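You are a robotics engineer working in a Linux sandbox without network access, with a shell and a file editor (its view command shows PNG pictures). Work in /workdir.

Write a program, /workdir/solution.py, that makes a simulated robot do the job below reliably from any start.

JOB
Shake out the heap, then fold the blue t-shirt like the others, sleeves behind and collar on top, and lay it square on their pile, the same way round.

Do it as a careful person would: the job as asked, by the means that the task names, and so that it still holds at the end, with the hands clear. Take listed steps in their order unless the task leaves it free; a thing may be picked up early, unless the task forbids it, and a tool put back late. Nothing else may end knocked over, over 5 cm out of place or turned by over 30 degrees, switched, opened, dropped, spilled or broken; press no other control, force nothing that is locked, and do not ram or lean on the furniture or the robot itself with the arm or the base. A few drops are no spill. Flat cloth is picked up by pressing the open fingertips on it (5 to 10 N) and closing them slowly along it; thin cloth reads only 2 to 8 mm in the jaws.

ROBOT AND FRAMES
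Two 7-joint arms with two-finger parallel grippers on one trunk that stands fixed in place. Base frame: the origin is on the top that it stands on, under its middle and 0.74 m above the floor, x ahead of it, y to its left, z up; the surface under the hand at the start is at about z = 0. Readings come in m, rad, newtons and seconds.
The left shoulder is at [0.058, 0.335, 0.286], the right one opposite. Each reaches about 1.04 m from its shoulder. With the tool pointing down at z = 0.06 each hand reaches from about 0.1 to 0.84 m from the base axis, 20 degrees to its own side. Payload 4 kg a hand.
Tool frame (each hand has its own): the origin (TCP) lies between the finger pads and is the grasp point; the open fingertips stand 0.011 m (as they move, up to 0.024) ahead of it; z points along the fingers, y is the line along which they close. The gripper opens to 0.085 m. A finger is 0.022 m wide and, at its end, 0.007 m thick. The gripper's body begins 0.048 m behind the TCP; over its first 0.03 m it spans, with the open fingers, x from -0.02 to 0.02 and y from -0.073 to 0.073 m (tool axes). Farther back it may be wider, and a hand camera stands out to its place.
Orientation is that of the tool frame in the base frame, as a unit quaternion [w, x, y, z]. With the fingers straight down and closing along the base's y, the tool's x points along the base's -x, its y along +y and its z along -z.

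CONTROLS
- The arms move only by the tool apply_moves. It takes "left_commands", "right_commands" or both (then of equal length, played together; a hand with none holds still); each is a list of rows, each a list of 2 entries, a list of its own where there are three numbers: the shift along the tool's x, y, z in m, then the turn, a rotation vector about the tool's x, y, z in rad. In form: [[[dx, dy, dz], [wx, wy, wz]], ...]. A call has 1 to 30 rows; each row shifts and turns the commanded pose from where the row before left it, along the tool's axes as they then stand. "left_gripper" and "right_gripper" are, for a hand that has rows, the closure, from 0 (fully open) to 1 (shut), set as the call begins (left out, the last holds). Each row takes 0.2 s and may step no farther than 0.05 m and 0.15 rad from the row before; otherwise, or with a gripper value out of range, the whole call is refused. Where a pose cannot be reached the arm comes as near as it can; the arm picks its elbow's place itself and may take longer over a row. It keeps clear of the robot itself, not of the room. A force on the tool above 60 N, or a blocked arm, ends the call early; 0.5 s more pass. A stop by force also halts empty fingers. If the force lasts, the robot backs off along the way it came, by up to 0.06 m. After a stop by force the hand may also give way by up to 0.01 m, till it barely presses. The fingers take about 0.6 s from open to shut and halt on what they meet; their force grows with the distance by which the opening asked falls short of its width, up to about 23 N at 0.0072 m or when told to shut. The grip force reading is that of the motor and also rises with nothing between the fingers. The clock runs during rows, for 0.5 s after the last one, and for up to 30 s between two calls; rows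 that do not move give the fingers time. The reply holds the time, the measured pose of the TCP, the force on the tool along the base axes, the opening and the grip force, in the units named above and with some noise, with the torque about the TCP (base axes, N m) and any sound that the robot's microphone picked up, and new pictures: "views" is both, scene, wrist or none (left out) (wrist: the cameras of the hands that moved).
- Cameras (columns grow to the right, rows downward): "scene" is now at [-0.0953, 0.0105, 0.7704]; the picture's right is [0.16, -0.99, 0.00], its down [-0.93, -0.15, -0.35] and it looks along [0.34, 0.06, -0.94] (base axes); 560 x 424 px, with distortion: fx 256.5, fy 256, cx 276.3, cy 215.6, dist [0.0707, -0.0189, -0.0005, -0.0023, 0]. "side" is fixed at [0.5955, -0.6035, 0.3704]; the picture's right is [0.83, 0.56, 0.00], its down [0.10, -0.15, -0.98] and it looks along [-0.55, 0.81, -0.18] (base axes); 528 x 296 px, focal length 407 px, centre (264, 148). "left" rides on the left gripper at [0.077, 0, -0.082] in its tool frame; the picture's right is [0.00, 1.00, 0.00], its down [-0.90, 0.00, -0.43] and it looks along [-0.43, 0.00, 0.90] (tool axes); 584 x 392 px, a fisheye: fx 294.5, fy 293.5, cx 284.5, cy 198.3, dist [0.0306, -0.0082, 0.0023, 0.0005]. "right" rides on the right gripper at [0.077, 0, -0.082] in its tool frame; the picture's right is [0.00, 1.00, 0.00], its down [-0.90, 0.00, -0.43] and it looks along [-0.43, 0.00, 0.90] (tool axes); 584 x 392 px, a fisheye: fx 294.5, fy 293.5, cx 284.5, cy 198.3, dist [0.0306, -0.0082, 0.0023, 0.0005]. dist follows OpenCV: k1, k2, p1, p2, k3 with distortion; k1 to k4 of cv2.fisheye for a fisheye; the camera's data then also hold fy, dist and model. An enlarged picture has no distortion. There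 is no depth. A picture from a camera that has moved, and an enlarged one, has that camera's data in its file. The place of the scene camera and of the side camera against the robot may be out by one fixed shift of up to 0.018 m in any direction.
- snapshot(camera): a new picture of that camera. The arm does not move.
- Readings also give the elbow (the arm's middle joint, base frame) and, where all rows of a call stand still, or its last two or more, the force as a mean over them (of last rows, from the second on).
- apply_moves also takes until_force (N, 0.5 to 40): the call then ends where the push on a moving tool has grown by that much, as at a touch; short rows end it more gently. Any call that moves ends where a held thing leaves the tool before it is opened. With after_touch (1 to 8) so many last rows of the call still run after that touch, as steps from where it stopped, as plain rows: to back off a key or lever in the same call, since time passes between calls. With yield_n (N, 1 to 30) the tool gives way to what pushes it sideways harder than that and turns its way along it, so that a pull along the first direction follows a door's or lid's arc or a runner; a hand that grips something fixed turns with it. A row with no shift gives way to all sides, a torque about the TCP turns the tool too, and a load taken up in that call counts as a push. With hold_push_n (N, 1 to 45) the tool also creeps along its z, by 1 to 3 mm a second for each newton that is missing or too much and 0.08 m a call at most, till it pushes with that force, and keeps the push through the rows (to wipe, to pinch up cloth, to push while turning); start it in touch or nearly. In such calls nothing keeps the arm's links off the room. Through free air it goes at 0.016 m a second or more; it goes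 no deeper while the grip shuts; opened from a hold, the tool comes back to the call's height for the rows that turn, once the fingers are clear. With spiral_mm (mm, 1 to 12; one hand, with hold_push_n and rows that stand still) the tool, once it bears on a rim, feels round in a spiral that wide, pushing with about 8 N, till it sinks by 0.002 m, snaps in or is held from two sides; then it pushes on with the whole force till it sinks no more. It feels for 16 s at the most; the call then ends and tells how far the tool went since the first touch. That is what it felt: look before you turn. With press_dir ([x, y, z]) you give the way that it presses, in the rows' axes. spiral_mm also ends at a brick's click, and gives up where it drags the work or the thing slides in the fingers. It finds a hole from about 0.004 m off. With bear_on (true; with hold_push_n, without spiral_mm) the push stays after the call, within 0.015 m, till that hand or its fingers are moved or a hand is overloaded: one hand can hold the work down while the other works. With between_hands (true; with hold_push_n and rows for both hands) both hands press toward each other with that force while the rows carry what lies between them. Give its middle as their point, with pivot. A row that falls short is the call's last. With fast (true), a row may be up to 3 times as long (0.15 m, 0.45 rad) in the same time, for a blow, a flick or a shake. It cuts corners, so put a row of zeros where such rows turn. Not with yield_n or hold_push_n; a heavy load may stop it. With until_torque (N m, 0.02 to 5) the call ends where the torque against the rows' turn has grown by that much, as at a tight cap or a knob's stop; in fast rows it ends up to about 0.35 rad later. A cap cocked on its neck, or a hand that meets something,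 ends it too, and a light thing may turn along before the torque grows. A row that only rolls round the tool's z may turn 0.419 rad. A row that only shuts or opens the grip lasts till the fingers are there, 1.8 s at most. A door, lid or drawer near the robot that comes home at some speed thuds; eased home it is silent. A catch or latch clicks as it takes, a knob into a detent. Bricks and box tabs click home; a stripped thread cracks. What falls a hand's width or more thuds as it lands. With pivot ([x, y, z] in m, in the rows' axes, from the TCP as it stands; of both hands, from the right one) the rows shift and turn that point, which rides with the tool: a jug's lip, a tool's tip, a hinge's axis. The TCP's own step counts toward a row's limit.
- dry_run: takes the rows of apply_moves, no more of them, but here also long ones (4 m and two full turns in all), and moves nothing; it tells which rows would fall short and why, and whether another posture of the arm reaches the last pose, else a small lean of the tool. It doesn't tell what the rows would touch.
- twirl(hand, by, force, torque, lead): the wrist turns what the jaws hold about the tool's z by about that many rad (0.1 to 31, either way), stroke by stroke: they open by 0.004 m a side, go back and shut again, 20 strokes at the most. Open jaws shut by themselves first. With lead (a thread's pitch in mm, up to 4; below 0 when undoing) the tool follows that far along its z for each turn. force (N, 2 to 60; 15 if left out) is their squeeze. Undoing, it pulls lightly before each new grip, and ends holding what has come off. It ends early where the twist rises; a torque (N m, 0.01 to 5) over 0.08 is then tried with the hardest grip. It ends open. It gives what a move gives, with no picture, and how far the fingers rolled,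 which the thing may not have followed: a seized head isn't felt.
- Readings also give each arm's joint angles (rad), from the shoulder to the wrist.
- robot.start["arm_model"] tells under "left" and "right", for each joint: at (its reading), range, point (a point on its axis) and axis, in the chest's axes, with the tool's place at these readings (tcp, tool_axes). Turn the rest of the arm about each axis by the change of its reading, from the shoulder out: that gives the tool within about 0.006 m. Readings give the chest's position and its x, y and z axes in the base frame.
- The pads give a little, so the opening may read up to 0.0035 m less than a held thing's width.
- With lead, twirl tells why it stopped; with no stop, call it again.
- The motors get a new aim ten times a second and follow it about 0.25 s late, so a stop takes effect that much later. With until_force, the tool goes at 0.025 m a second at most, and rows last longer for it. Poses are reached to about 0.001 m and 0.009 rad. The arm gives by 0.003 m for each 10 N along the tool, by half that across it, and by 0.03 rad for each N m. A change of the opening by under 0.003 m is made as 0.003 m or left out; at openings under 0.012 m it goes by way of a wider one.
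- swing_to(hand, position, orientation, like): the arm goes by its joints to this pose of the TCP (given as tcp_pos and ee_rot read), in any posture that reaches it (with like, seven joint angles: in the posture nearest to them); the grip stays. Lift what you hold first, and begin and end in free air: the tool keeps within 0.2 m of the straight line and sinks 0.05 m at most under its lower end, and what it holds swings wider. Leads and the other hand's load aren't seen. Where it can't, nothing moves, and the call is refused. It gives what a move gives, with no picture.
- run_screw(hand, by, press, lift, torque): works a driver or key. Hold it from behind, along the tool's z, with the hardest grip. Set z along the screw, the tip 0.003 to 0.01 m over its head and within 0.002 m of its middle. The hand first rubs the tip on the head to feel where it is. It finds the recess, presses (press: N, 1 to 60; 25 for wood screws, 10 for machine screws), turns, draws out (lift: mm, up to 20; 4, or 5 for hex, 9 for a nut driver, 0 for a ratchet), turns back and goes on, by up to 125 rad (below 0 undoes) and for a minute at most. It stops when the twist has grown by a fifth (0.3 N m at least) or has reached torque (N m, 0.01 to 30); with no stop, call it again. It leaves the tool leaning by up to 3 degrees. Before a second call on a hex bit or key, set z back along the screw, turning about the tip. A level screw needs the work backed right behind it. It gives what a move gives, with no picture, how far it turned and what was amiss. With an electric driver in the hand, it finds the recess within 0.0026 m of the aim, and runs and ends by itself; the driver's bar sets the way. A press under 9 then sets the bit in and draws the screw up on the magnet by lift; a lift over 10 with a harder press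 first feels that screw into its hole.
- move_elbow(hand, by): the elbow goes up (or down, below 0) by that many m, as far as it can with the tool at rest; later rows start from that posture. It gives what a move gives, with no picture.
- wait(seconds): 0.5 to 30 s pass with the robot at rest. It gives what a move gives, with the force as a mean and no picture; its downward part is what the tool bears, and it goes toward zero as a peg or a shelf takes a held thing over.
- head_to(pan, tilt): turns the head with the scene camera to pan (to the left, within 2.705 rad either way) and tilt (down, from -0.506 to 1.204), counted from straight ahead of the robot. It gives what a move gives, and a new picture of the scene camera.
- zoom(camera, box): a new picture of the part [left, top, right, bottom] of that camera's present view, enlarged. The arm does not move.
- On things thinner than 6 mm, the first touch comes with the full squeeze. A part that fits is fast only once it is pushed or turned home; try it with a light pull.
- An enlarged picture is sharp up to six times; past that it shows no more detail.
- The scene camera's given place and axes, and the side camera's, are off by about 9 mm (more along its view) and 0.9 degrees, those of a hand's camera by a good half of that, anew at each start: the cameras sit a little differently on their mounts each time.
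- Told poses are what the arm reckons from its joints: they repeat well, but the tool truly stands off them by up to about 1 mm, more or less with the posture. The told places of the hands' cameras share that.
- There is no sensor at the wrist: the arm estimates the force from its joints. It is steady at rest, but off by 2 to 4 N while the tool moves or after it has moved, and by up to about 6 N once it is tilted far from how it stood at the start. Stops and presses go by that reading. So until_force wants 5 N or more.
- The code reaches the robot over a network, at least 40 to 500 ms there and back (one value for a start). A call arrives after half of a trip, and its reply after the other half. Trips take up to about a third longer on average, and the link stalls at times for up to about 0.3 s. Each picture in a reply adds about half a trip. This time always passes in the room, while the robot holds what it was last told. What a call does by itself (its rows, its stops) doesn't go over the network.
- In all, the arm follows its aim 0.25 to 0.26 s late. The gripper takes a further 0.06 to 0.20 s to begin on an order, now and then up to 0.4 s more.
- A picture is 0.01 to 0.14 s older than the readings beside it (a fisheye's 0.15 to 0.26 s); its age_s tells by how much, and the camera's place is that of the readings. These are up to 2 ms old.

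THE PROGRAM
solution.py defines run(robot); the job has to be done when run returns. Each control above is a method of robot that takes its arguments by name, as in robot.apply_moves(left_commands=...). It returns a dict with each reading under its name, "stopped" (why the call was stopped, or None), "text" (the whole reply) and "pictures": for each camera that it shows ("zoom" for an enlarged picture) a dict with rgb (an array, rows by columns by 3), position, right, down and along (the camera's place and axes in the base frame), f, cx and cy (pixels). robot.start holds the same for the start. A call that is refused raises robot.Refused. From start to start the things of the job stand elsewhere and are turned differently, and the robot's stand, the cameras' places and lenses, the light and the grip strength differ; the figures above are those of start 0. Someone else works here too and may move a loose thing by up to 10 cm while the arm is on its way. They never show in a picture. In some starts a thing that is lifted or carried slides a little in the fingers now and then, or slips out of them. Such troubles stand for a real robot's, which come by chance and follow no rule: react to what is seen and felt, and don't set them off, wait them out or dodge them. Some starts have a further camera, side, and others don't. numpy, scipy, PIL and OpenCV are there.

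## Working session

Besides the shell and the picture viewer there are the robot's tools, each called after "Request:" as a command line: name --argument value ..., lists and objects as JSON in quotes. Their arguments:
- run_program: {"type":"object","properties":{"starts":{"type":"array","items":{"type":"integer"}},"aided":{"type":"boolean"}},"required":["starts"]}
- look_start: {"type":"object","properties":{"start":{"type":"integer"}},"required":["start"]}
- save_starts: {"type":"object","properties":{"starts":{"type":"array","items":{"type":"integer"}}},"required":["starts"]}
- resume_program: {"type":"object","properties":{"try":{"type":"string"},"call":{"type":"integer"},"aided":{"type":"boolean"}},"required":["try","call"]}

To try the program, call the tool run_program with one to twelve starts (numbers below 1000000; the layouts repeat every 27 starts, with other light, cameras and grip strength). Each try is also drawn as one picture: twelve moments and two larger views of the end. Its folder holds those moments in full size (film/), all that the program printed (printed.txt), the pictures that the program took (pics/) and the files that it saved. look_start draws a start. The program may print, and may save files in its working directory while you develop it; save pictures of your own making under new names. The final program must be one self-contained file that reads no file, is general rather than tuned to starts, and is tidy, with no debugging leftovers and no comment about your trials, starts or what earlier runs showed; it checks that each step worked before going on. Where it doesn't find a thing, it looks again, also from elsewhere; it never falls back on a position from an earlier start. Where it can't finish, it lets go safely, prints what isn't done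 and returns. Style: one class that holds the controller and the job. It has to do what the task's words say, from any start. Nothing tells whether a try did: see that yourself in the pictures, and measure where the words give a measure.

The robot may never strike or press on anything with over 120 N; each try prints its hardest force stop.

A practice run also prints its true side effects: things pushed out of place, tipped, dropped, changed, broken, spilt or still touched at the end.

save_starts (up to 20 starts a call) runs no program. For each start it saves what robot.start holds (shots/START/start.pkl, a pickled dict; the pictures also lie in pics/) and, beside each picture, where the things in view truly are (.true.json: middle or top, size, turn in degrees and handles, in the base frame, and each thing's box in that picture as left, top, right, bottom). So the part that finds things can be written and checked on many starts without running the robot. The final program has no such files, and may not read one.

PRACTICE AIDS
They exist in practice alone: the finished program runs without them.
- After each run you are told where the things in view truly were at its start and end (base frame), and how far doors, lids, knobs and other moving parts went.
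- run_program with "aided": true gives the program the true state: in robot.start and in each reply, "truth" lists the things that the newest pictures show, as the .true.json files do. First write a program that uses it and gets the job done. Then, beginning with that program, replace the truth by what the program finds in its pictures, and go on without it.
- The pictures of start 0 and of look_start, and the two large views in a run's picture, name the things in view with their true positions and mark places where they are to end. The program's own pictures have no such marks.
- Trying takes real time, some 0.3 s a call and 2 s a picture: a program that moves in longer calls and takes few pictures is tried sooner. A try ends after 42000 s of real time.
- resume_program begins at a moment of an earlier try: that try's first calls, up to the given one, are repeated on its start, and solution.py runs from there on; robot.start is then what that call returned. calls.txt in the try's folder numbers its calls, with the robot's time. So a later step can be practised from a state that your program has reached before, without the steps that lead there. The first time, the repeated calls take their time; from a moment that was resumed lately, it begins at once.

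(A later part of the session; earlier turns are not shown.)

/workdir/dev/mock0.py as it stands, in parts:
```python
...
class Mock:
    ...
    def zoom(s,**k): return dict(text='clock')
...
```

Request:
run_program --starts '[19,46,73,100,1,4]' --aided true

```text
start 19: the program ran to its end; ended at 93 s after 27 calls; force stops 0; side effects: none; picture: runs/005_start19/film.png
truly, at the start (base frame, m): blue t-shirt middle [0.245, 0.048, 0.033], its own corners (two of the hem, then the upper outer ends) [[0.171, 0.05, 0.002], [0.235, 0.055, 0.002], [0.286, -0.049, 0.001], [0.188, 0.126, 0.001]], the middle of its top edge [0.334, 0.031, 0.002], 20% lying open; washing basin middle [0.526, 0.241, 0.043], turned 10.0 degrees
truly, at the end (base frame, m): blue t-shirt middle [0.618, -0.249, 0.021], its own corners (two of the hem, then the upper outer ends) [[0.535, -0.208, 0.006], [0.545, -0.238, 0.002], [0.594, -0.371, 0.01], [0.679, -0.157, 0.014]], the middle of its top edge [0.576, -0.141, 0.002], 24% lying open; washing basin middle [0.526, 0.241, 0.043], turned 10.0 degrees
, -0.096, 0.0224] F [-0.4, 2.4, 7.1] gap 0.0397 0.5 [0.89, 0.904, 0.054, 1.415, -0.059, 0.822, -2.391]
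     r [0.6438, -0.1201, 0.0299] F [-0.2, -0.8, 7.2] gap 0.0403 1.4 [0.414, 1.014, 0.152, 1.127, -0.148, 1.018, -1.822]
     T [[0.5, -0.171, 0.003], [0.553, -0.184, 0.004], [0.645, -0.293, 0.013], [0.602, 0.045, 0.017]] [0.537, -0.078, 0.002] 0.3 0.042
22 [apply_moves shut] clock 78.7 real 230.9 stopped None
     l [0.4257, -0.0971, 0.0236] F [-0.2, 1.7, 7.3] gap 0.0 29.6 [0.892, 0.902, 0.056, 1.415, -0.059, 0.822, -2.393]
     r [0.6444, -0.1201, 0.0322] F [-2.3, -0.4, 6.8] gap 0.0045 7.2 [0.412, 1.009, 0.152, 1.133, -0.152, 1.012, -1.822]
     T [[0.509, -0.17, 0.004], [0.56, -0.178, 0.004], [0.646, -0.292, 0.013], [0.602, 0.044, 0.017]] [0.54, -0.082, 0.003] 0.29 0.041
23 [apply_moves fold1] clock 81.6 real 64.6 stopped None
     l [0.4121, -0.1928, 0.1461] F [0.3, 0.7, -0.8] gap 0.0 29.8 [1.016, 0.902, 0.091, 0.962, -0.068, 1.285, -2.506]
     r [0.6306, -0.2195, 0.1449] F [0.2, 0.4, -0.8] gap 0.0038 5.8 [0.276, 0.782, 0.171, 1.22, -0.129, 1.154, -1.674]
     T [[0.533, -0.193, 0.002], [0.557, -0.217, 0.004], [0.632, -0.342, 0.012], [0.684, -0.081, 0.016]] [0.555, -0.113, 0.004] 0.23 0.133
24 [apply_moves fold2] clock 83.8 real 55.4 stopped None
     l [0.402, -0.2934, 0.0355] F [0.8, 1.2, 0.1] gap 0.0 30.1 [1.087, 1.281, 0.105, 0.483, -0.103, 1.382, -2.608]
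     r [0.6224, -0.3191, 0.0387] F [0.5, 1.9, 6.0] gap 0.0038 5.5 [0.101, 0.876, 0.152, 1.421, -0.159, 0.848, -1.466]
     T [[0.537, -0.221, 0.01], [0.55, -0.243, 0.006], [0.614, -0.369, 0.01], [0.677, -0.156, 0.015]] [0.578, -0.146, 0.002] 0.23 0.066
25 [apply_moves release] clock 91.2 real 126.6 stopped None
     l [0.4491, 0.2491, 0.2981] F [-0.5, 1.2, 0.6] gap 0.0422 0.0 [0.4, 0.23, 0.25, 1.63, -0.058, 1.293, -1.709]
     r [0.4514, -0.4502, 0.299] F [1.0, 1.6, 0.3] gap 0.0419 0.1 [-0.098, 0.257, 0.258, 1.592, -0.063, 1.306, -1.201]
     T [[0.535, -0.208, 0.006], [0.545, -0.238, 0.002], [0.594, -0.371, 0.01], [0.679, -0.157, 0.014]] [0.576, -0.141, 0.002] 0.24 0.066
26 [zoom ] clock None real 2.6 stopped None
     | 2.03 times; it has an f, cx and cy of its own
     T [[0.535, -0.208, 0.006], [0.545, -0.238, 0.002], [0.594, -0.371, 0.01], [0.679, -0.157, 0.014]] [0.576, -0.141, 0.002] 0.24 0.066
27 [snapshot ] clock None real 1.6 stopped None
     | taken
     T [[0.535, -0.208, 0.006], [0.545, -0.238, 0.002], [0.594, -0.371, 0.01], [0.679, -0.157, 0.014]] [0.576, -0.141, 0.002] 0.24 0.066

start 46: the program ran to its end; ended at 84 s after 25 calls; force stops 0; side effects: none; picture: runs/005_start46/film.png
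truly, at the start (base frame, m): blue t-shirt middle [0.245, 0.048, 0.033], its own corners (two of the hem, then the upper outer ends) [[0.171, 0.05, 0.002], [0.235, 0.055, 0.002], [0.286, -0.049, 0.001], [0.188, 0.126, 0.001]], the middle of its top edge [0.334, 0.031, 0.002], 20% lying open; washing basin middle [0.526, 0.241, 0.043], turned 10.0 degrees
truly, at the end (base frame, m): blue t-shirt middle [0.239, -0.248, 0.024], its own corners (two of the hem, then the upper outer ends) [[0.304, -0.185, 0.005], [0.289, -0.247, 0.013], [0.262, -0.37, 0.019], [0.16, -0.198, 0.008]], the middle of its top edge [0.271, -0.167, 0.019], 23% lying open; washing basin middle [0.526, 0.241, 0.043], turned 10.0 degrees
2.1, -0.6] gap 0.0601 0.0 [0.513, 0.74, 0.166, 1.843, -0.197, 0.572, -1.792]
     T [[0.383, -0.182, 0.002], [0.331, -0.21, 0.014], [0.264, -0.31, 0.027], [0.248, 0.039, 0.014]] [0.375, -0.105, 0.002] 0.31 0.066
20 [apply_moves shut] clock 70.8 real 88.3 stopped None
     l [0.2609, -0.1175, 0.031] F [-0.9, -1.0, 7.1] gap 0.0039 25.6 [1.133, 0.773, -0.021, 1.7, 0.021, 0.661, -2.733]
     r [0.4771, -0.1544, 0.024] F [-1.5, -1.5, 7.8] gap 0.0 20.8 [0.508, 0.737, 0.164, 1.841, -0.199, 0.578, -1.787]
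     T [[0.376, -0.171, 0.002], [0.328, -0.208, 0.015], [0.261, -0.309, 0.026], [0.239, 0.033, 0.014]] [0.361, -0.115, 0.006] 0.29 0.065
21 [apply_moves fold1] clock 73.7 real 72.7 stopped None
     l [0.2427, -0.2122, 0.1452] F [-0.2, -1.6, 0.1] gap 0.0036 26.1 [1.241, 0.761, 0.0, 1.257, -0.007, 1.129, -2.805]
     r [0.4595, -0.2512, 0.1453] F [0.6, 1.2, -0.7] gap 0.0 20.7 [0.365, 0.436, 0.236, 1.885, -0.131, 0.84, -1.632]
     T [[0.309, -0.177, 0.002], [0.29, -0.236, 0.014], [0.264, -0.358, 0.025], [0.164, -0.18, 0.01]] [0.288, -0.156, 0.015] 0.2 0.148
22 [apply_moves fold2] clock 75.5 real 45.7 stopped None
     l [0.2308, -0.2725, 0.1061] F [-0.4, 0.0, -1.1] gap 0.0036 25.6 [1.286, 0.93, -0.016, 1.038, 0.016, 1.175, -2.869]
     r [0.4462, -0.3219, 0.1005] F [-0.4, 2.6, -0.4] gap 0.0 21.0 [0.15, 0.48, 0.182, 2.012, -0.138, 0.658, -1.457]
     | left hand out of reach, approached as far as the arm can: row 2 (row 2: the arm would meet the other arm; short by 0.012 m and 0.0 rad)
     T [[0.304, -0.187, 0.006], [0.29, -0.248, 0.012], [0.263, -0.37, 0.019], [0.161, -0.198, 0.007]] [0.275, -0.169, 0.023] 0.21 0.109
23 [apply_moves release] clock 81.9 real 132.0 stopped None
     l [0.4499, 0.2499, 0.2989] F [0.1, -0.2, 0.7] gap 0.0429 0.0 [0.295, 0.227, 0.122, 1.625, -0.031, 1.292, -1.742]
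     r [0.4514, -0.4495, 0.2998] F [-0.1, 2.4, 0.0] gap 0.0429 0.1 [-0.054, 0.258, 0.319, 1.59, -0.08, 1.309, -1.183]
     T [[0.304, -0.185, 0.005], [0.289, -0.247, 0.013], [0.262, -0.37, 0.019], [0.16, -0.198, 0.008]] [0.271, -0.167, 0.019] 0.23 0.076
24 [zoom ] clock None real 3.6 stopped None
     | 2.01 times; it has an f, cx and cy of its own
     T [[0.304, -0.185, 0.005], [0.289, -0.247, 0.013], [0.262, -0.37, 0.019], [0.16, -0.198, 0.008]] [0.271, -0.167, 0.019] 0.23 0.076
25 [snapshot ] clock None real 2.4 stopped None
     | taken
     T [[0.304, -0.185, 0.005], [0.289, -0.247, 0.013], [0.262, -0.37, 0.019], [0.16, -0.198, 0.008]] [0.271, -0.167, 0.019] 0.23 0.076

start 73: the program ran to its end; ended at 80 s after 24 calls; force stops 0; side effects: none; picture: runs/005_start73/film.png
truly, at the start (base frame, m): blue t-shirt middle [0.245, 0.048, 0.033], its own corners (two of the hem, then the upper outer ends) [[0.171, 0.05, 0.002], [0.235, 0.055, 0.002], [0.286, -0.049, 0.001], [0.188, 0.126, 0.001]], the middle of its top edge [0.334, 0.031, 0.002], 20% lying open; washing basin middle [0.526, 0.241, 0.043], turned 10.0 degrees
truly, at the end (base frame, m): blue t-shirt middle [0.617, -0.104, 0.015], its own corners (two of the hem, then the upper outer ends) [[0.514, -0.153, 0.007], [0.559, -0.173, 0.004], [0.647, -0.289, 0.01], [0.569, 0.054, 0.028]], the middle of its top edge [0.53, -0.075, 0.003], 33% lying open; washing basin middle [0.526, 0.241, 0.043], turned 10.0 degrees
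1.4, -0.1, 15.7] gap 0.0032 8.1 [0.656, 1.314, 0.143, 0.428, -0.143, 1.398, -2.159]
     r [0.4198, -0.1112, 0.0237] F [-0.1, 3.2, 5.7] gap 0.0 31.3 [0.578, 0.695, 0.049, 1.948, -0.065, 0.499, -2.058]
     T [[0.516, -0.152, 0.008], [0.56, -0.17, 0.004], [0.647, -0.287, 0.01], [0.567, 0.054, 0.029]] [0.53, -0.074, 0.002] 0.32 0.048
20 [apply_moves fold1] clock 73.9 real 72.7 stopped None
     l [0.638, -0.1115, 0.0749] F [0.5, -0.8, -1.5] gap 0.0029 7.1 [0.663, 1.396, 0.325, 0.086, -0.319, 1.667, -2.215]
     r [0.4236, -0.1598, 0.1071] F [0.6, -0.7, -0.6] gap 0.0 30.8 [0.485, 0.489, 0.07, 1.953, -0.051, 0.7, -1.96]
     | left hand out of reach, approached as far as the arm can: row 3 (row 3: joint 4 at its end (1 is at the shoulder); short by 0.033 m and 0.0 rad)
     T [[0.514, -0.153, 0.007], [0.559, -0.173, 0.004], [0.647, -0.289, 0.01], [0.567, 0.054, 0.028]] [0.53, -0.075, 0.002] 0.31 0.064
21 [apply_moves fold2] clock 75.9 real 49.0 stopped None
     l [0.6377, -0.1149, 0.0759] F [1.6, -2.7, -0.8] gap 0.0029 7.3 [0.667, 1.407, 0.342, 0.056, -0.333, 1.679, -2.225]
     r [0.4265, -0.1897, 0.1056] F [0.7, 2.0, -0.4] gap 0.0 30.6 [0.414, 0.478, 0.07, 1.983, -0.051, 0.681, -1.878]
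     | left hand out of reach, approached as far as the arm can: row 1 (row 1: joint 4 at its end (1 is at the shoulder); short by 0.035 m and 0.0 rad)
     T [[0.514, -0.153, 0.007], [0.559, -0.173, 0.004], [0.647, -0.289, 0.01], [0.568, 0.054, 0.028]] [0.53, -0.075, 0.003] 0.31 0.064
22 [apply_moves release] clock 79.3 real 53.3 stopped None
     l [0.6355, -0.114, 0.1084] F [0.8, -2.1, -0.9] gap 0.0428 0.1 [0.667, 1.372, 0.443, 0.026, -0.431, 1.733, -2.232]
     r [0.4262, -0.19, 0.1724] F [0.3, -1.0, 0.4] gap 0.0424 0.0 [0.424, 0.356, 0.08, 1.897, -0.037, 0.887, -1.892]
     | left hand out of reach, approached as far as the arm can: row 4 (row 4: joint 4 at its end (1 is at the shoulder); short by 0.034 m and 0.0 rad)
     T [[0.514, -0.153, 0.007], [0.559, -0.173, 0.004], [0.647, -0.289, 0.01], [0.569, 0.054, 0.028]] [0.53, -0.075, 0.003] 0.33 0.055
23 [zoom ] clock None real 1.9 stopped None
     | 2.02 times; it has an f, cx and cy of its own
     T [[0.514, -0.153, 0.007], [0.559, -0.173, 0.004], [0.647, -0.289, 0.01], [0.569, 0.054, 0.028]] [0.53, -0.075, 0.003] 0.33 0.055
24 [snapshot ] clock None real 1.3 stopped None
     | taken
     T [[0.514, -0.153, 0.007], [0.559, -0.173, 0.004], [0.647, -0.289, 0.01], [0.569, 0.054, 0.028]] [0.53, -0.075, 0.003] 0.33 0.055

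start 100: the program ran to its end; ended at 81 s after 29 calls; force stops 0; side effects: none; picture: runs/005_start100/film.png
truly, at the start (base frame, m): blue t-shirt middle [0.245, 0.048, 0.033], its own corners (two of the hem, then the upper outer ends) [[0.171, 0.05, 0.002], [0.235, 0.055, 0.002], [0.286, -0.049, 0.001], [0.188, 0.126, 0.001]], the middle of its top edge [0.334, 0.031, 0.002], 20% lying open; washing basin middle [0.526, 0.241, 0.043], turned 10.0 degrees
truly, at the end (base frame, m): blue t-shirt middle [0.254, -0.226, 0.024], its own corners (two of the hem, then the upper outer ends) [[0.286, -0.199, 0.002], [0.321, -0.256, 0.002], [0.229, -0.338, 0.012], [0.165, -0.13, 0.005]], the middle of its top edge [0.345, -0.145, 0.003], 29% lying open; washing basin middle [0.526, 0.241, 0.043], turned 10.0 degrees
nd): the held thing left the tool; the commanded pose is now the measured one
     T [[0.368, -0.184, 0.002], [0.354, -0.221, 0.002], [0.262, -0.301, 0.017], [0.274, 0.058, 0.004]] [0.376, -0.101, 0.002] 0.31 0.068
24 [apply_moves shut] clock 68.8 real 202.9 stopped None
     l [0.2701, -0.1126, 0.0277] F [-0.2, 0.7, 6.9] gap 0.0055 5.6 [1.143, 0.773, 0.014, 1.714, 0.01, 0.641, -2.71]
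     r [0.485, -0.143, 0.0238] F [-1.2, 0.1, 7.2] gap 0.0 34.8 [0.574, 0.757, 0.246, 1.801, -0.295, 0.616, -1.721]
     T [[0.367, -0.182, 0.002], [0.353, -0.22, 0.002], [0.261, -0.3, 0.017], [0.272, 0.056, 0.005]] [0.374, -0.103, 0.002] 0.29 0.068
25 [apply_moves fold1] clock 71.4 real 56.1 stopped None
     l [0.2494, -0.2068, 0.1458] F [-0.7, 0.1, -1.0] gap 0.0053 4.3 [1.244, 0.752, 0.03, 1.272, -0.024, 1.121, -2.782]
     r [0.467, -0.2433, 0.1456] F [-0.1, 1.8, -0.6] gap 0.0 34.9 [0.447, 0.456, 0.335, 1.864, -0.195, 0.853, -1.585]
     T [[0.288, -0.191, 0.002], [0.321, -0.25, 0.002], [0.238, -0.339, 0.022], [0.174, -0.105, 0.005]] [0.348, -0.139, 0.008] 0.27 0.144
26 [apply_moves fold2] clock 73.5 real 51.2 stopped None
     l [0.2402, -0.2691, 0.1045] F [-0.5, 0.2, -0.1] gap 0.0053 4.4 [1.293, 0.929, 0.042, 1.045, -0.037, 1.171, -2.824]
     r [0.4559, -0.3108, 0.1006] F [1.7, 0.7, -1.2] gap 0.0 35.3 [0.279, 0.506, 0.319, 1.977, -0.234, 0.695, -1.386]
     | left hand out of reach, approached as far as the arm can: row 2 (row 2: the arm would meet the other arm; short by 0.009 m and 0.0 rad)
     T [[0.285, -0.2, 0.003], [0.321, -0.256, 0.001], [0.229, -0.339, 0.012], [0.166, -0.129, 0.005]] [0.345, -0.145, 0.003] 0.28 0.103
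27 [apply_moves release] clock 80.0 real 90.7 stopped None
     l [0.4472, 0.2495, 0.2983] F [-1.4, 0.5, -0.4] gap 0.0431 0.0 [0.78, 0.26, 0.752, 1.648, -0.187, 1.309, -1.573]
     r [0.4501, -0.4512, 0.299] F [-0.3, 2.6, -2.1] gap 0.0431 0.0 [0.059, 0.264, 0.473, 1.6, -0.12, 1.309, -1.14]
     T [[0.286, -0.199, 0.002], [0.321, -0.256, 0.002], [0.229, -0.338, 0.012], [0.165, -0.13, 0.005]] [0.345, -0.145, 0.003] 0.29 0.087
28 [zoom ] clock None real 1.7 stopped None
     | 2.03 times; it has an f, cx and cy of its own
     T [[0.286, -0.199, 0.002], [0.321, -0.256, 0.002], [0.229, -0.338, 0.012], [0.165, -0.13, 0.005]] [0.345, -0.145, 0.003] 0.29 0.087
29 [snapshot ] clock None real 1.5 stopped None
     | taken
     T [[0.286, -0.199, 0.002], [0.321, -0.256, 0.002], [0.229, -0.338, 0.012], [0.165, -0.13, 0.005]] [0.345, -0.145, 0.003] 0.29 0.087

start 1: the program ran to its end; ended at 59 s after 16 calls; force stops 0; side effects: none; picture: runs/005_start1/film.png
truly, at the start (base frame, m): blue t-shirt middle [0.224, 0.033, 0.033], its own corners (two of the hem, then the upper outer ends) [[0.275, -0.02, 0.002], [0.226, 0.021, 0.002], [0.263, 0.131, 0.001], [0.209, -0.063, 0.001]], the middle of its top edge [0.173, 0.109, 0.002], 20% lying open; washing basin middle [0.584, -0.014, 0.043], turned -43.0 degrees
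truly, at the end (base frame, m): blue t-shirt middle [0.191, -0.009, 0.007], its own corners (two of the hem, then the upper outer ends) [[0.36, -0.178, 0.003], [0.393, 0.11, 0.013], [0.125, 0.234, 0.001], [0.087, -0.174, 0.011]], the middle of its top edge [0.208, 0.006, 0.002], 67% lying open
  T [[0.353, -0.176, 0.19], [0.346, 0.112, 0.188], [0.335, 0.222, 0.439], [0.333, -0.222, 0.444]] [0.338, -0.015, 0.358] 0.14 0.462
width 0.4064
10 [apply_moves shake] clock 47.2 real 75.3 stopped None
     l [0.3298, 0.2037, 0.4714] F [0.4, -2.0, 0.6] gap 0.0031 30.8 [0.318, -0.211, 0.016, 1.555, -0.129, 1.545, -1.885]
     r [0.3303, -0.2032, 0.4706] F [-1.8, 0.2, 3.2] gap 0.0077 14.3 [0.752, -0.232, 0.309, 1.562, -0.023, 1.536, -2.014]
     T [[0.352, -0.176, 0.19], [0.344, 0.113, 0.187], [0.336, 0.218, 0.442], [0.333, -0.219, 0.446]] [0.337, -0.014, 0.356] 0.14 0.465
11 [zoom ] clock None real 7.7 stopped None
     | 1.57 times; it has an f, cx and cy of its own
     T [[0.349, -0.178, 0.189], [0.346, 0.113, 0.187], [0.335, 0.218, 0.442], [0.333, -0.219, 0.446]] [0.338, -0.014, 0.356] 0.14 0.465
12 [apply_moves lay] clock 51.0 real 108.1 stopped None
     l [0.1426, 0.2014, 0.0391] F [1.3, -6.3, 0.3] gap 0.0031 30.9 [0.611, 0.728, -0.154, 2.278, -0.068, 0.742, -2.267]
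     r [0.1425, -0.2037, 0.0397] F [1.7, 6.3, 3.0] gap 0.0072 12.6 [0.848, 0.719, 0.171, 2.288, -0.311, 0.785, -1.963]
     T [[0.379, -0.178, 0.003], [0.382, 0.104, 0.013], [0.131, 0.228, 0.023], [0.129, -0.229, 0.026]] [0.199, -0.022, 0.002] 0.63 0.042
13 [apply_moves release] clock 56.9 real 104.8 stopped None
     l [0.4501, 0.371, 0.2988] F [-1.4, 0.7, -0.5] gap 0.0432 0.1 [0.012, 0.22, 0.145, 1.635, -0.026, 1.295, -1.431]
     r [0.4515, -0.4685, 0.2992] F [0.6, -2.3, 2.1] gap 0.042 0.0 [0.101, 0.293, 0.59, 1.578, -0.155, 1.325, -1.059]
     T [[0.36, -0.178, 0.003], [0.393, 0.11, 0.013], [0.125, 0.234, 0.001], [0.087, -0.174, 0.011]] [0.208, 0.006, 0.002] 0.67 0.03
14 [zoom ] clock None real 1.9 stopped None
     | 2.01 times; it has an f, cx and cy of its own
     T [[0.36, -0.178, 0.003], [0.393, 0.11, 0.013], [0.125, 0.234, 0.001], [0.087, -0.174, 0.011]] [0.208, 0.006, 0.002] 0.67 0.03
15 [wait ] clock 58.9 real 4.4 stopped None
     l [0.4501, 0.371, 0.2988] F [-1.5, 0.8, -0.5] gap 0.0432 0.0 [0.012, 0.22, 0.145, 1.635, -0.026, 1.295, -1.431]
     r [0.4515, -0.4686, 0.2992] F [0.8, -2.2, 2.2] gap 0.042 0.1 [0.101, 0.293, 0.59, 1.578, -0.155, 1.325, -1.061]
     T [[0.36, -0.178, 0.003], [0.393, 0.11, 0.013], [0.125, 0.234, 0.001], [0.087, -0.174, 0.011]] [0.208, 0.006, 0.002] 0.67 0.03
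16 [snapshot ] clock None real 1.3 stopped None
     | taken
     T [[0.36, -0.178, 0.003], [0.393, 0.11, 0.013], [0.125, 0.234, 0.001], [0.087, -0.174, 0.011]] [0.208, 0.006, 0.002] 0.67 0.03

start 4: the program ran to its end; ended at 60 s after 17 calls; force stops 0; side effects: none; picture: runs/005_start4/film.png
truly, at the start (base frame, m): blue t-shirt middle [0.242, 0.037, 0.033], its own corners (two of the hem, then the upper outer ends) [[0.192, 0.091, 0.002], [0.241, 0.049, 0.002], [0.203, -0.06, 0.001], [0.258, 0.133, 0.001]], the middle of its top edge [0.294, -0.038, 0.002], 20% lying open; washing basin middle [0.563, -0.027, 0.043], turned -42.0 degrees
truly, at the end (base frame, m): blue t-shirt middle [0.178, 0.021, 0.01], its own corners (two of the hem, then the upper outer ends) [[0.322, 0.183, 0.002], [0.354, -0.1, 0.008], [0.117, -0.208, 0.001], [0.132, 0.204, 0.009]], the middle of its top edge [0.221, 0.0, 0.006], 57% lying open
he tool got
     T [[0.344, 0.179, 0.197], [0.312, -0.111, 0.195], [0.332, -0.203, 0.444], [0.335, 0.204, 0.447]] [0.34, 0.018, 0.362] 0.13 0.485
width 0.3719
11 [apply_moves shake] clock 48.6 real 82.7 stopped None
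     l [0.3298, 0.1864, 0.4695] F [-1.0, 0.7, -0.4] gap 0.0067 18.6 [0.443, -0.199, 0.049, 1.55, -0.096, 1.527, -1.977]
     r [0.3299, -0.1868, 0.469] F [-2.6, 0.7, 0.1] gap 0.0043 21.8 [0.852, -0.222, 0.332, 1.557, 0.002, 1.524, -2.093]
     T [[0.259, 0.174, 0.207], [0.287, -0.115, 0.198], [0.333, -0.2, 0.444], [0.336, 0.201, 0.447]] [0.324, 0.019, 0.36] 0.2 0.485
12 [zoom ] clock None real 7.7 stopped None
     | 1.57 times; it has an f, cx and cy of its own
     T [[0.376, 0.172, 0.2], [0.367, -0.117, 0.195], [0.333, -0.2, 0.444], [0.336, 0.201, 0.447]] [0.355, 0.018, 0.36] 0.14 0.485
13 [apply_moves lay] clock 52.5 real 155.1 stopped None
     l [0.1398, 0.1849, 0.0394] F [1.8, -3.0, -0.2] gap 0.0067 17.6 [0.707, 0.73, -0.08, 2.244, -0.159, 0.777, -2.204]
     r [0.1408, -0.1856, 0.0399] F [1.1, 3.4, 0.0] gap 0.0043 21.7 [0.909, 0.724, 0.194, 2.255, -0.353, 0.82, -1.965]
     T [[0.331, 0.184, 0.002], [0.352, -0.098, 0.009], [0.13, -0.208, 0.028], [0.132, 0.208, 0.027]] [0.222, 0.006, 0.006] 0.53 0.051
14 [apply_moves release] clock 57.5 real 88.4 stopped None
     l [0.4507, 0.3703, 0.3001] F [-1.6, -0.3, -0.3] gap 0.0427 0.2 [0.098, 0.218, 0.253, 1.641, -0.056, 1.293, -1.407]
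     r [0.4511, -0.4693, 0.2987] F [-1.0, 0.3, -0.3] gap 0.0425 0.2 [0.117, 0.3, 0.623, 1.578, -0.176, 1.328, -1.042]
     T [[0.322, 0.183, 0.002], [0.354, -0.1, 0.008], [0.117, -0.208, 0.001], [0.132, 0.204, 0.009]] [0.221, 0.0, 0.006] 0.57 0.048
15 [zoom ] clock None real 2.2 stopped None
     | 2.01 times; it has an f, cx and cy of its own
     T [[0.322, 0.183, 0.002], [0.354, -0.1, 0.008], [0.117, -0.208, 0.001], [0.132, 0.204, 0.009]] [0.221, 0.0, 0.006] 0.57 0.048
16 [wait ] clock 59.7 real 3.6 stopped None
     l [0.4507, 0.3703, 0.3001] F [-1.7, -0.2, -0.2] gap 0.0427 0.0 [0.098, 0.218, 0.253, 1.641, -0.056, 1.293, -1.407]
     r [0.4511, -0.4692, 0.2989] F [-0.9, 0.3, -0.2] gap 0.0425 0.1 [0.119, 0.3, 0.623, 1.578, -0.175, 1.33, -1.042]
     T [[0.322, 0.183, 0.002], [0.354, -0.1, 0.008], [0.117, -0.208, 0.001], [0.132, 0.204, 0.009]] [0.221, 0.0, 0.006] 0.57 0.048
17 [snapshot ] clock None real 1.2 stopped None
     | taken
     T [[0.322, 0.183, 0.002], [0.354, -0.1, 0.008], [0.117, -0.208, 0.001], [0.132, 0.204, 0.009]] [0.221, 0.0, 0.006] 0.57 0.048
```

```bash
cd /workdir; cat runs/005_start19/printed.txt | cut -c1-200
```

```text
{'g': 0.04, 'pinch': 'sep', 'shake': 'v', 'lay': 'out'}
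1 [head_to ] clock 1.3 real 4.1 stopped None
     l [0.4049, 0.2174, 0.3058] F [0.0, 0.0, 0.0] gap 0.0851 0.1 [-0.66, 0.513, -1.48, 1.677, 0.517, 1.435, 2.257]
     r [0.4565, -0.0551, 0.3696] F [-0.1, -0.3, 0.3] gap 0.0851 0.0 [0.468, 0.424, -0.234, 1.129, 0.098, 1.599, 2.461]
     T [[0.171, 0.05, 0.002], [0.235, 0.055, 0.002], [0.286, -0.049, 0.001], [0.188, 0.126, 0.001]] [0.334, 0.031, 0.002] 0.2 0.116
2 [swing_to ] clock 15.1 real 48.2 stopped None
     l [0.4049, 0.2173, 0.3058] F [-0.2, 0.1, 0.0] gap 0.0851 0.0 [-0.658, 0.513, -1.48, 1.677, 0.517, 1.435, 2.257]
     r [0.3997, -0.1999, 0.3] F [-0.5, 0.3, 0.1] gap 0.0851 0.1 [0.375, 0.154, 0.014, 1.714, 0.0, 1.278, -1.932]
     T [[0.171, 0.05, 0.002], [0.235, 0.055, 0.002], [0.286, -0.049, 0.001], [0.188, 0.126, 0.001]] [0.334, 0.031, 0.002] 0.2 0.116
3 [swing_to ] clock 28.8 real 55.9 stopped None
     l [0.35, 0.2002, 0.2994] F [0.0, 1.1, -0.2] gap 0.0851 0.1 [0.546, 0.099, 0.002, 1.792, 0.134, 1.332, -2.152]
     r [0.3997, -0.1998, 0.3] F [-0.5, 0.0, 0.1] gap 0.0851 0.0 [0.375, 0.154, 0.014, 1.714, 0.0, 1.278, -1.93]
     T [[0.171, 0.05, 0.002], [0.235, 0.055, 0.002], [0.286, -0.049, 0.001], [0.188, 0.126, 0.001]] [0.334, 0.031, 0.002] 0.2 0.116
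4 [apply_moves above] clock 31.6 real 8.3 stopped None
     l [0.1996, 0.1107, 0.1613] F [-0.5, 1.5, -0.7] gap 0.04 0.1 [0.892, 0.216, -0.22, 2.182, 0.143, 0.888, -2.779]
     r [0.2811, -0.0328, 0.1609] F [-0.4, -0.7, 0.5] gap 0.0403 0.1 [0.813, 0.34, -0.148, 1.977, 0.068, 0.824, -2.571]
     T [[0.171, 0.05, 0.002], [0.235, 0.055, 0.002], [0.286, -0.049, 0.001], [0.188, 0.126, 0.001]] [0.334, 0.031, 0.002] 0.2 0.116
5 [apply_moves hover] clock 33.2 real 16.4 stopped None
     l [0.1985, 0.1115, 0.062] F [-0.2, 0.9, 1.4] gap 0.04 0.1 [1.061, 0.464, -0.026, 2.318, 0.164, 0.499, -2.806]
     r [0.2786, -0.0324, 0.0607] F [-1.0, 0.7, 1.1] gap 0.0403 0.0 [0.836, 0.552, -0.133, 2.091, 0.143, 0.508, -2.646]
     T [[0.171, 0.05, 0.002], [0.235, 0.055, 0.002], [0.286, -0.049, 0.001], [0.188, 0.126, 0.001]] [0.334, 0.031, 0.002] 0.2 0.112
6 [apply_moves down] clock 34.9 real 39.0 stopped None
     l [0.1987, 0.1112, 0.028] F [-1.5, 0.6, 10.1] gap 0.04 1.0 [1.154, 0.567, 0.084, 2.347, 0.086, 0.356, -2.723]
     r [0.2791, -0.0317, 0.0274] F [0.9, 1.6, 1.4] gap 0.0406 0.3 [0.855, 0.634, -0.106, 2.11, 0.159, 0.405, -2.658]
     T [[0.171, 0.05, 0.002], [0.235, 0.054, 0.002], [0.286, -0.049, 0.001], [0.188, 0.126, 0.001]] [0.335, 0.031, 0.002] 0.2 0.092
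7 [apply_moves press] clock 36.4 real 45.2 stopped None
     l [0.1987, 0.1113, 0.0283] F [-0.5, 0.4, 7.3] gap 0.04 0.5 [1.154, 0.567, 0.086, 2.347, 0.086, 0.356, -2.723]
     r [0.2792, -0.0316, 0.0263] F [0.0, 1.2, 5.8] gap 0.0406 0.6 [0.852, 0.637, -0.11, 2.108, 0.157, 0.403, -2.655]
     T [[0.171, 0.05, 0.002], [0.235, 0.054, 0.002], [0.286, -0.049, 0.001], [0.188, 0.126, 0.001]] [0.335, 0.031, 0.002] 0.2 0.092
8 [apply_moves shut] clock 39.8 real 232.5 stopped None
     l [0.1986, 0.1107, 0.0297] F [-0.4, 0.2, 6.9] gap 0.0048 36.9 [1.154, 0.562, 0.086, 2.346, 0.082, 0.365, -2.721]
     r [0.2789, -0.0318, 0.028] F [-0.4, 0.4, 7.4] gap 0.0045 37.2 [0.853, 0.632, -0.108, 2.11, 0.154, 0.407, -2.655]
     T [[0.171, 0.049, 0.003], [0.235, 0.052, 0.002], [0.278, -0.05, 0.008], [0.19, 0.127, 0.001]] [0.339, 0.035, 0.002] 0.18 0.091
9 [apply_moves lift] clock 43.3 real 201.4 stopped None
     l [0.33, 0.05, 0.4683] F [-1.3, -1.6, -2.6] gap 0.0048 35.8 [0.981, -0.021, 0.176, 1.401, 0.005, 1.477, -2.377]
     r [0.3278, -0.2896, 0.4677] F [0.9, 3.8, 0.2] gap 0.0038 37.2 [0.379, -0.265, 0.312, 1.592, -0.105, 1.587, -1.649]
     T [[0.322, -0.178, 0.3], [0.335, -0.202, 0.355], [0.332, -0.303, 0.444], [0.332, 0.038, 0.423]] [0.351, -0.093, 0.324] 0.17 0.47
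10 [apply_moves stretch] clock 45.5 real 76.5 stopped stopped in row 4 (left hand): the force on the tool changed by as much as was asked; the commanded pose now lies on the row's line, as far along a
     l [0.3299, 0.0604, 0.4686] F [0.0, -2.2, -0.6] gap 0.0045 36.5 [0.967, -0.038, 0.182, 1.419, 0.003, 1.477, -2.36]
     r [0.33, -0.2991, 0.4675] F [0.8, 4.5, 0.8] gap 0.0038 37.1 [0.368, -0.262, 0.337, 1.588, -0.105, 1.59, -1.614]
     | stopped in row 4 (left hand): the force on the tool changed by as much as was asked; the commanded pose now lies on the row's line, as far along as the tool got
     T [[0.299, -0.174, 0.318], [0.326, -0.202, 0.362], [0.334, -0.312, 0.444], [0.333, 0.049, 0.423]] [0.346, -0.09, 0.33] 0.17 0.465
width 0.3515
11 [apply_moves shake] clock 48.8 real 102.8 stopped None
     l [0.3301, 0.0567, 0.4714] F [0.2, -3.4, 0.8] gap 0.0045 36.7 [0.915, -0.028, 0.119, 1.401, 0.009, 1.485, -2.361]
     r [0.3291, -0.2969, 0.471] F [-2.1, 2.4, 0.4] gap 0.0038 37.2 [0.368, -0.262, 0.326, 1.578, -0.105, 1.599, -1.632]
     T [[0.297, -0.175, 0.314], [0.327, -0.208, 0.361], [0.333, -0.31, 0.447], [0.333, 0.045, 0.426]] [0.347, -0.09, 0.33] 0.17 0.468
12 [zoom ] clock None real 14.7 stopped None
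     | 1.59 times; it has an f, cx and cy of its own
     T [[0.308, -0.177, 0.311], [0.328, -0.207, 0.36], [0.334, -0.31, 0.447], [0.333, 0.045, 0.426]] [0.348, -0.09, 0.33] 0.17 0.468
13 [apply_moves lay] clock 53.7 real 161.0 stopped None
     l [0.6301, 0.0543, 0.0378] F [-1.9, -1.3, 1.7] gap 0.0045 36.5 [0.623, 0.89, 0.183, 1.452, 0.005, 0.55, -2.1]
     r [0.6287, -0.293, 0.0351] F [-1.1, 2.7, 1.1] gap 0.0038 36.5 [0.148, 0.778, 0.119, 1.735, -0.19, 0.347, -1.47]
     T [[0.504, -0.181, 0.005], [0.553, -0.204, 0.006], [0.634, -0.31, 0.015], [0.62, 0.051, 0.008]] [0.543, -0.083, 0.005] 0.29 0.041
14 [apply_moves release] clock 60.0 real 158.8 stopped None
     l [0.4492, 0.3721, 0.2969] F [-0.5, 0.6, -1.1] gap 0.0422 0.1 [0.105, 0.213, 0.258, 1.656, -0.045, 1.276, -1.414]
     r [0.448, -0.4701, 0.2971] F [-1.1, -1.4, -0.6] gap 0.0429 0.1 [-0.129, 0.26, 0.29, 1.593, -0.077, 1.293, -1.148]
     T [[0.5, -0.171, 0.002], [0.552, -0.186, 0.004], [0.643, -0.297, 0.013], [0.601, 0.045, 0.017]] [0.538, -0.078, 0.002] 0.3 0.042
15 [zoom ] clock None real 3.1 stopped None
     | 2.03 times; it has an f, cx and cy of its own
     T [[0.5, -0.171, 0.002], [0.552, -0.186, 0.004], [0.643, -0.297, 0.013], [0.601, 0.045, 0.017]] [0.538, -0.078, 0.002] 0.3 0.042
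16 [wait ] clock 62.8 real 4.2 stopped None
     l [0.4493, 0.372, 0.2969] F [-0.4, 0.6, -1.1] gap 0.0422 0.0 [0.105, 0.213, 0.258, 1.656, -0.045, 1.276, -1.412]
     r [0.448, -0.4702, 0.2972] F [-1.0, -1.3, -0.7] gap 0.0429 0.1 [-0.129, 0.26, 0.29, 1.593, -0.077, 1.293, -1.148]
     T [[0.5, -0.171, 0.002], [0.552, -0.186, 0.004], [0.643, -0.297, 0.013], [0.601, 0.045, 0.017]] [0.538, -0.078, 0.002] 0.3 0.042
17 [snapshot ] clock None real 1.6 stopped None
     | taken
     T [[0.5, -0.171, 0.002], [0.552, -0.186, 0.004], [0.643, -0.297, 0.013], [0.601, 0.045, 0.017]] [0.538, -0.078, 0.002] 0.3 0.042
18 [apply_moves above] clock 67.0 real 10.0 stopped None
     l [0.4244, -0.0946, 0.1223] F [0.1, -0.1, -0.2] gap 0.0422 0.0 [0.883, 0.754, 0.044, 1.353, -0.037, 1.033, -2.4]
     r [0.6422, -0.1214, 0.1209] F [-0.3, 0.0, 0.8] gap 0.0429 0.1 [0.408, 0.89, 0.154, 1.075, -0.131, 1.182, -1.833]
     T [[0.5, -0.171, 0.002], [0.552, -0.186, 0.004], [0.643, -0.297, 0.013], [0.601, 0.045, 0.017]] [0.538, -0.078, 0.002] 0.3 0.042
19 [apply_moves hover] clock 68.4 real 10.3 stopped None
     l [0.425, -0.0941, 0.061] F [-0.2, 1.7, -0.5] gap 0.0397 0.0 [0.883, 0.84, 0.049, 1.405, -0.049, 0.897, -2.391]
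     r [0.6446, -0.1211, 0.0624] F [-0.4, 0.6, 0.6] gap 0.04 0.1 [0.408, 0.965, 0.15, 1.121, -0.143, 1.063, -1.822]
     T [[0.5, -0.171, 0.002], [0.552, -0.186, 0.004], [0.643, -0.297, 0.013], [0.601, 0.045, 0.017]] [0.538, -0.078, 0.002] 0.3 0.042
20 [apply_moves down] clock 70.8 real 31.6 stopped None
     l [0.4248, -0.0962, 0.0258] F [-0.1, 1.7, 1.0] gap 0.0397 0.1 [0.888, 0.897, 0.052, 1.417, -0.058, 0.829, -2.393]
     r [0.6438, -0.1201, 0.0299] F [-0.2, -1.0, 7.1] gap 0.0403 0.7 [0.414, 1.014, 0.152, 1.127, -0.148, 1.018, -1.822]
     T [[0.5, -0.171, 0.003], [0.553, -0.184, 0.004], [0.645, -0.293, 0.013], [0.602, 0.045, 0.017]] [0.537, -0.078, 0.002] 0.3 0.042
21 [apply_moves press] clock 72.2 real 34.0 stopped None
     l [0.4249, -0.096, 0.0224] F [-0.4, 2.4, 7.1] gap 0.0397 0.5 [0.89, 0.904, 0.054, 1.415, -0.059, 0.822, -2.391]
     r [0.6438, -0.1201, 0.0299] F [-0.2, -0.8, 7.2] gap 0.0403 1.4 [0.414, 1.014, 0.152, 1.127, -0.148, 1.018, -1.822]
     T [[0.5, -0.171, 0.003], [0.553, -0.184, 0.004], [0.645, -0.293, 0.013], [0.602, 0.045, 0.017]] [0.537, -0.078, 0.002] 0.3 0.042
22 [apply_moves shut] clock 78.7 real 230.9 stopped None
     l [0.4257, -0.0971, 0.0236] F [-0.2, 1.7, 7.3] gap 0.0 29.6 [0.892, 0.902, 0.056, 1.415, -0.059, 0.822, -2.393]
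     r [0.6444, -0.1201, 0.0322] F [-2.3, -0.4, 6.8] gap 0.0045 7.2 [0.412, 1.009, 0.152, 1.133, -0.152, 1.012, -1.822]
     T [[0.509, -0.17, 0.004], [0.56, -0.178, 0.004], [0.646, -0.292, 0.013], [0.602, 0.044, 0.017]] [0.54, -0.082, 0.003] 0.29 0.041
23 [apply_moves fold1] clock 81.6 real 64.6 stopped None
     l [0.4121, -0.1928, 0.1461] F [0.3, 0.7, -0.8] gap 0.0 29.8 [1.016, 0.902, 0.091, 0.962, -0.068, 1.285, -2.506]
     r [0.6306, -0.2195, 0.1449] F [0.2, 0.4, -0.8] gap 0.0038 5.8 [0.276, 0.782, 0.171, 1.22, -0.129, 1.154, -1.674]
     T [[0.533, -0.193, 0.002], [0.557, -0.217, 0.004], [0.632, -0.342, 0.012], [0.684, -0.081, 0.016]] [0.555, -0.113, 0.004] 0.23 0.133
24 [apply_moves fold2] clock 83.8 real 55.4 stopped None
     l [0.402, -0.2934, 0.0355] F [0.8, 1.2, 0.1] gap 0.0 30.1 [1.087, 1.281, 0.105, 0.483, -0.103, 1.382, -2.608]
     r [0.6224, -0.3191, 0.0387] F [0.5, 1.9, 6.0] gap 0.0038 5.5 [0.101, 0.876, 0.152, 1.421, -0.159, 0.848, -1.466]
     T [[0.537, -0.221, 0.01], [0.55, -0.243, 0.006], [0.614, -0.369, 0.01], [0.677, -0.156, 0.015]] [0.578, -0.146, 0.002] 0.23 0.066
25 [apply_moves release] clock 91.2 real 126.6 stopped None
     l [0.4491, 0.2491, 0.2981] F [-0.5, 1.2, 0.6] gap 0.0422 0.0 [0.4, 0.23, 0.25, 1.63, -0.058, 1.293, -1.709]
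     r [0.4514, -0.4502, 0.299] F [1.0, 1.6, 0.3] gap 0.0419 0.1 [-0.098, 0.257, 0.258, 1.592, -0.063, 1.306, -1.201]
     T [[0.535, -0.208, 0.006], [0.545, -0.238, 0.002], [0.594, -0.371, 0.01], [0.679, -0.157, 0.014]] [0.576, -0.141, 0.002] 0.24 0.066
26 [zoom ] clock None real 2.6 stopped None
     | 2.03 times; it has an f, cx and cy of its own
     T [[0.535, -0.208, 0.006], [0.545, -0.238, 0.002], [0.594, -0.371, 0.01], [0.679, -0.157, 0.014]] [0.576, -0.141, 0.002] 0.24 0.066
27 [snapshot ] clock None real 1.6 stopped None
     | taken
     T [[0.535, -0.208, 0.006], [0.545, -0.238, 0.002], [0.594, -0.371, 0.01], [0.679, -0.157, 0.014]] [0.576, -0.141, 0.002] 0.24 0.066
```

```bash
cd /workdir; ls runs; ls runs/005_start1/pics | grep png | tr '\n' ' '; for s in 1 4 46 73 100; do echo == $s; grep -E '^[0-9]+ \[' runs/005_start$s/printed.txt | cut -c1-75 | head -16 | awk '{printf "%s%s %s/%s; ", $2,$3,$5,$7}'; echo; done
```

```text
003_start1
004_start0
004_start13
004_start16
004_start19
004_start2
004_start24
004_start25
004_start3
004_start5
004_start6
004_start7
004_start9
005_start1
005_start100
005_start19
005_start4
005_start46
005_start73
000_left.png 000_right.png 000_scene.png 000_side.png 001_scene.png 007_left.png 007_right.png 007_scene.png 009_left.png 009_right.png 011_left.png 011_right.png 011_scene.png 012_left.png 012_right.png 012_scene.png 013_scene.png 014_zoom.png 015_left.png 015_right.png 015_scene.png 016_left.png 016_right.png 016_scene.png 017_zoom.png 019_side.png == 1
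[head_to] 1.2/4.8; [swing_to] 14.7/47.6; [swing_to] 27.9/59.3; [apply_movesabove] 29.9/5.3; [apply_moveshover] 31.2/14.6; [apply_movesdown] 32.4/30.9; [apply_movesshut] 38.6/365.2; [apply_moveslift] 41.6/141.9; [apply_movesstretch] 44.4/76.9; [apply_movesshake] 47.2/75.3; [zoom] None/7.7; [apply_moveslay] 51.0/108.1; [apply_movesrelease] 56.9/104.8; [zoom] None/1.9; [wait] 58.9/4.4; [snapshot] None/1.3; 
== 4
[head_to] 1.3/5.0; [swing_to] 14.8/54.1; [swing_to] 28.5/55.3; [apply_movesabove] 31.1/7.5; [apply_moveshover] 33.1/27.5; [apply_movesdown] 34.4/28.6; [apply_movespress] 35.7/38.1; [apply_movesshut] 40.6/311.5; [apply_moveslift] 43.6/167.3; [apply_movesstretch] 45.8/76.9; [apply_movesshake] 48.6/82.7; [zoom] None/7.7; [apply_moveslay] 52.5/155.1; [apply_movesrelease] 57.5/88.4; [zoom] None/2.2; [wait] 59.7/3.6; 
== 46
[head_to] 1.5/4.5; [swing_to] 15.1/48.3; [swing_to] 29.6/59.0; [apply_movesabove] 31.8/6.0; [apply_moveshover] 33.3/15.5; [apply_movesdown] 35.1/38.2; [apply_movesshut] 38.4/180.2; [apply_moveslift] 42.0/194.7; [apply_movesstretch] 44.4/119.1; [apply_movesshake] 47.5/106.2; [zoom] None/19.2; [apply_movesfling] 51.4/122.4; [apply_movesrelease] 57.2/130.2; [zoom] None/3.3; [wait] 60.2/4.8; [snapshot] None/1.8; 
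== 73
[head_to] 1.2/4.0; [swing_to] 14.7/52.4; [swing_to] 28.8/60.6; [apply_movesabove] 31.4/6.2; [apply_moveshover] 32.8/17.1; [apply_movesdown] 34.8/51.3; [apply_movesshut] 40.8/379.9; [apply_moveslift] 44.1/128.1; [apply_movesstretch] 46.1/58.3; [zoom] None/12.2; [apply_moveslay] 50.6/117.6; [apply_movesrelease] 55.9/103.1; [zoom] None/2.1; [wait] 58.1/4.5; [snapshot] None/1.4; [apply_movesabove] 62.5/12.5; 
== 100
[head_to] 1.4/4.8; [swing_to] 14.8/48.1; [swing_to] 18.5/16.9; [apply_movesabove] 21.2/11.8; [apply_moveshover] 22.6/37.2; [apply_movesdown] 23.8/31.0; [apply_movespress] 25.1/41.6; [apply_moveshalf] 26.9/99.4; [apply_movesshut] 33.2/387.7; [apply_moveslift] 36.4/116.9; [apply_movesstretch] 37.9/49.6; [apply_movesshake] 40.5/85.5; [zoom] None/7.7; [apply_moveslay] 45.4/182.5; [apply_movesrelease] 50.7/84.6; [zoom] None/1.7; 
```

View /workdir/runs/005_start1/film.png

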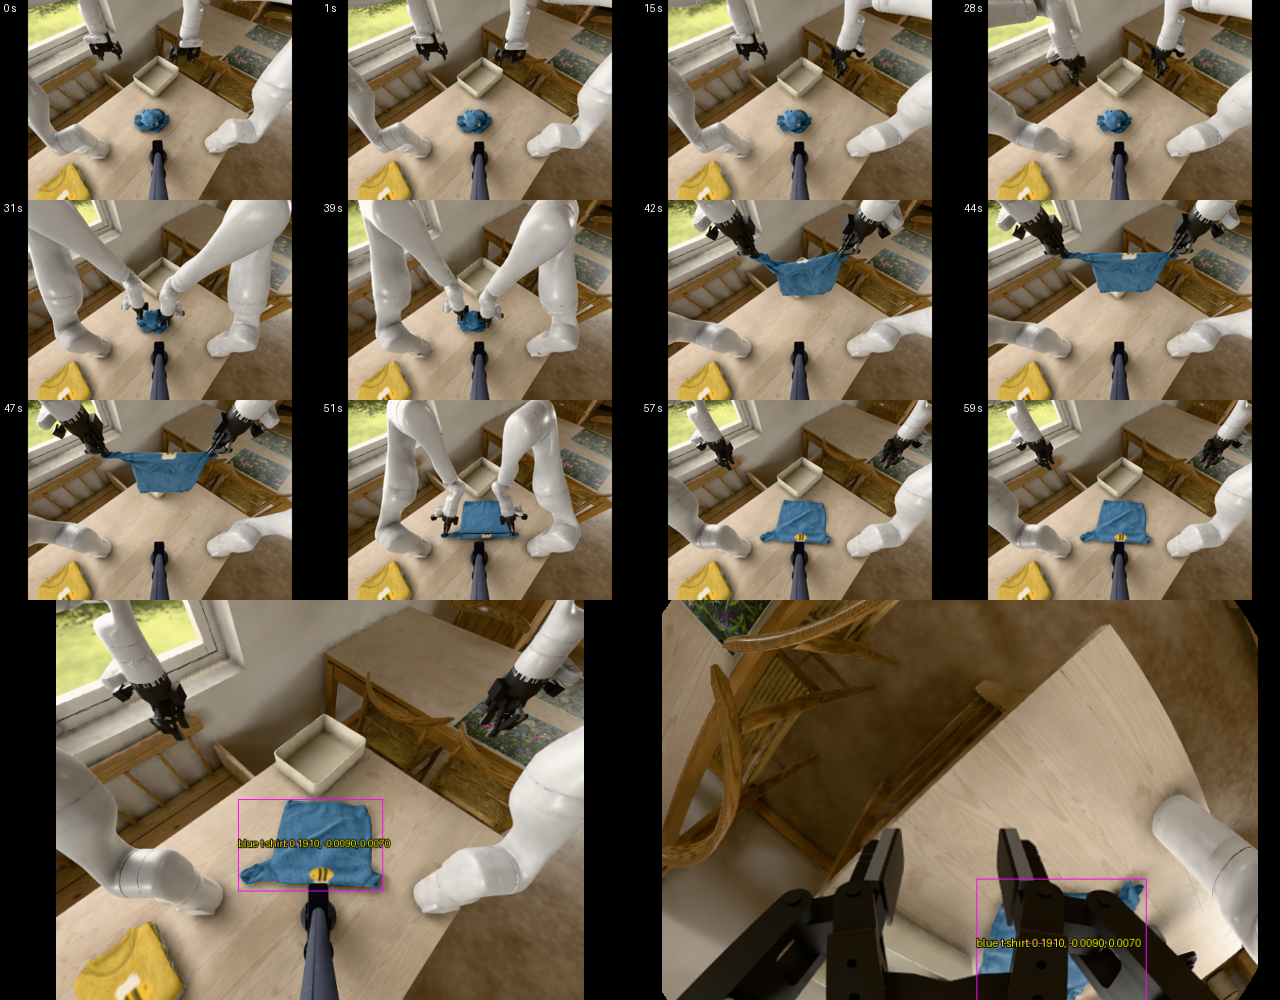

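```bash
cd /workdir; python3 - <<'E'
import cv2,numpy as np,glob
rows=[]
for s in (1,4,19,100):
    z=sorted(glob.glob(f'runs/005_start{s}/pics/*zoom.png'))
    print(s,z,[cv2.imread(a).shape for a in z])
    sd=sorted(glob.glob(f'runs/005_start{s}/pics/*side.png'))[1]
    rows.append(np.hstack([cv2.resize(cv2.imread(a),(560,424)) for a in z[:2]+[sd]]))
cv2.imwrite('pics/t.png',np.vstack(rows))
E
```

```text
1 ['runs/005_start1/pics/014_zoom.png', 'runs/005_start1/pics/017_zoom.png'] [(420, 560, 3), (420, 560, 3)]
4 ['runs/005_start4/pics/015_zoom.png', 'runs/005_start4/pics/018_zoom.png'] [(420, 560, 3), (420, 560, 3)]
19 ['runs/005_start19/pics/015_zoom.png', 'runs/005_start19/pics/018_zoom.png', 'runs/005_start19/pics/031_zoom.png'] [(420, 560, 3), (420, 560, 3), (420, 560, 3)]
100 ['runs/005_start100/pics/016_zoom.png', 'runs/005_start100/pics/019_zoom.png', 'runs/005_start100/pics/033_zoom.png'] [(420, 560, 3), (420, 560, 3), (420, 560, 3)]
```

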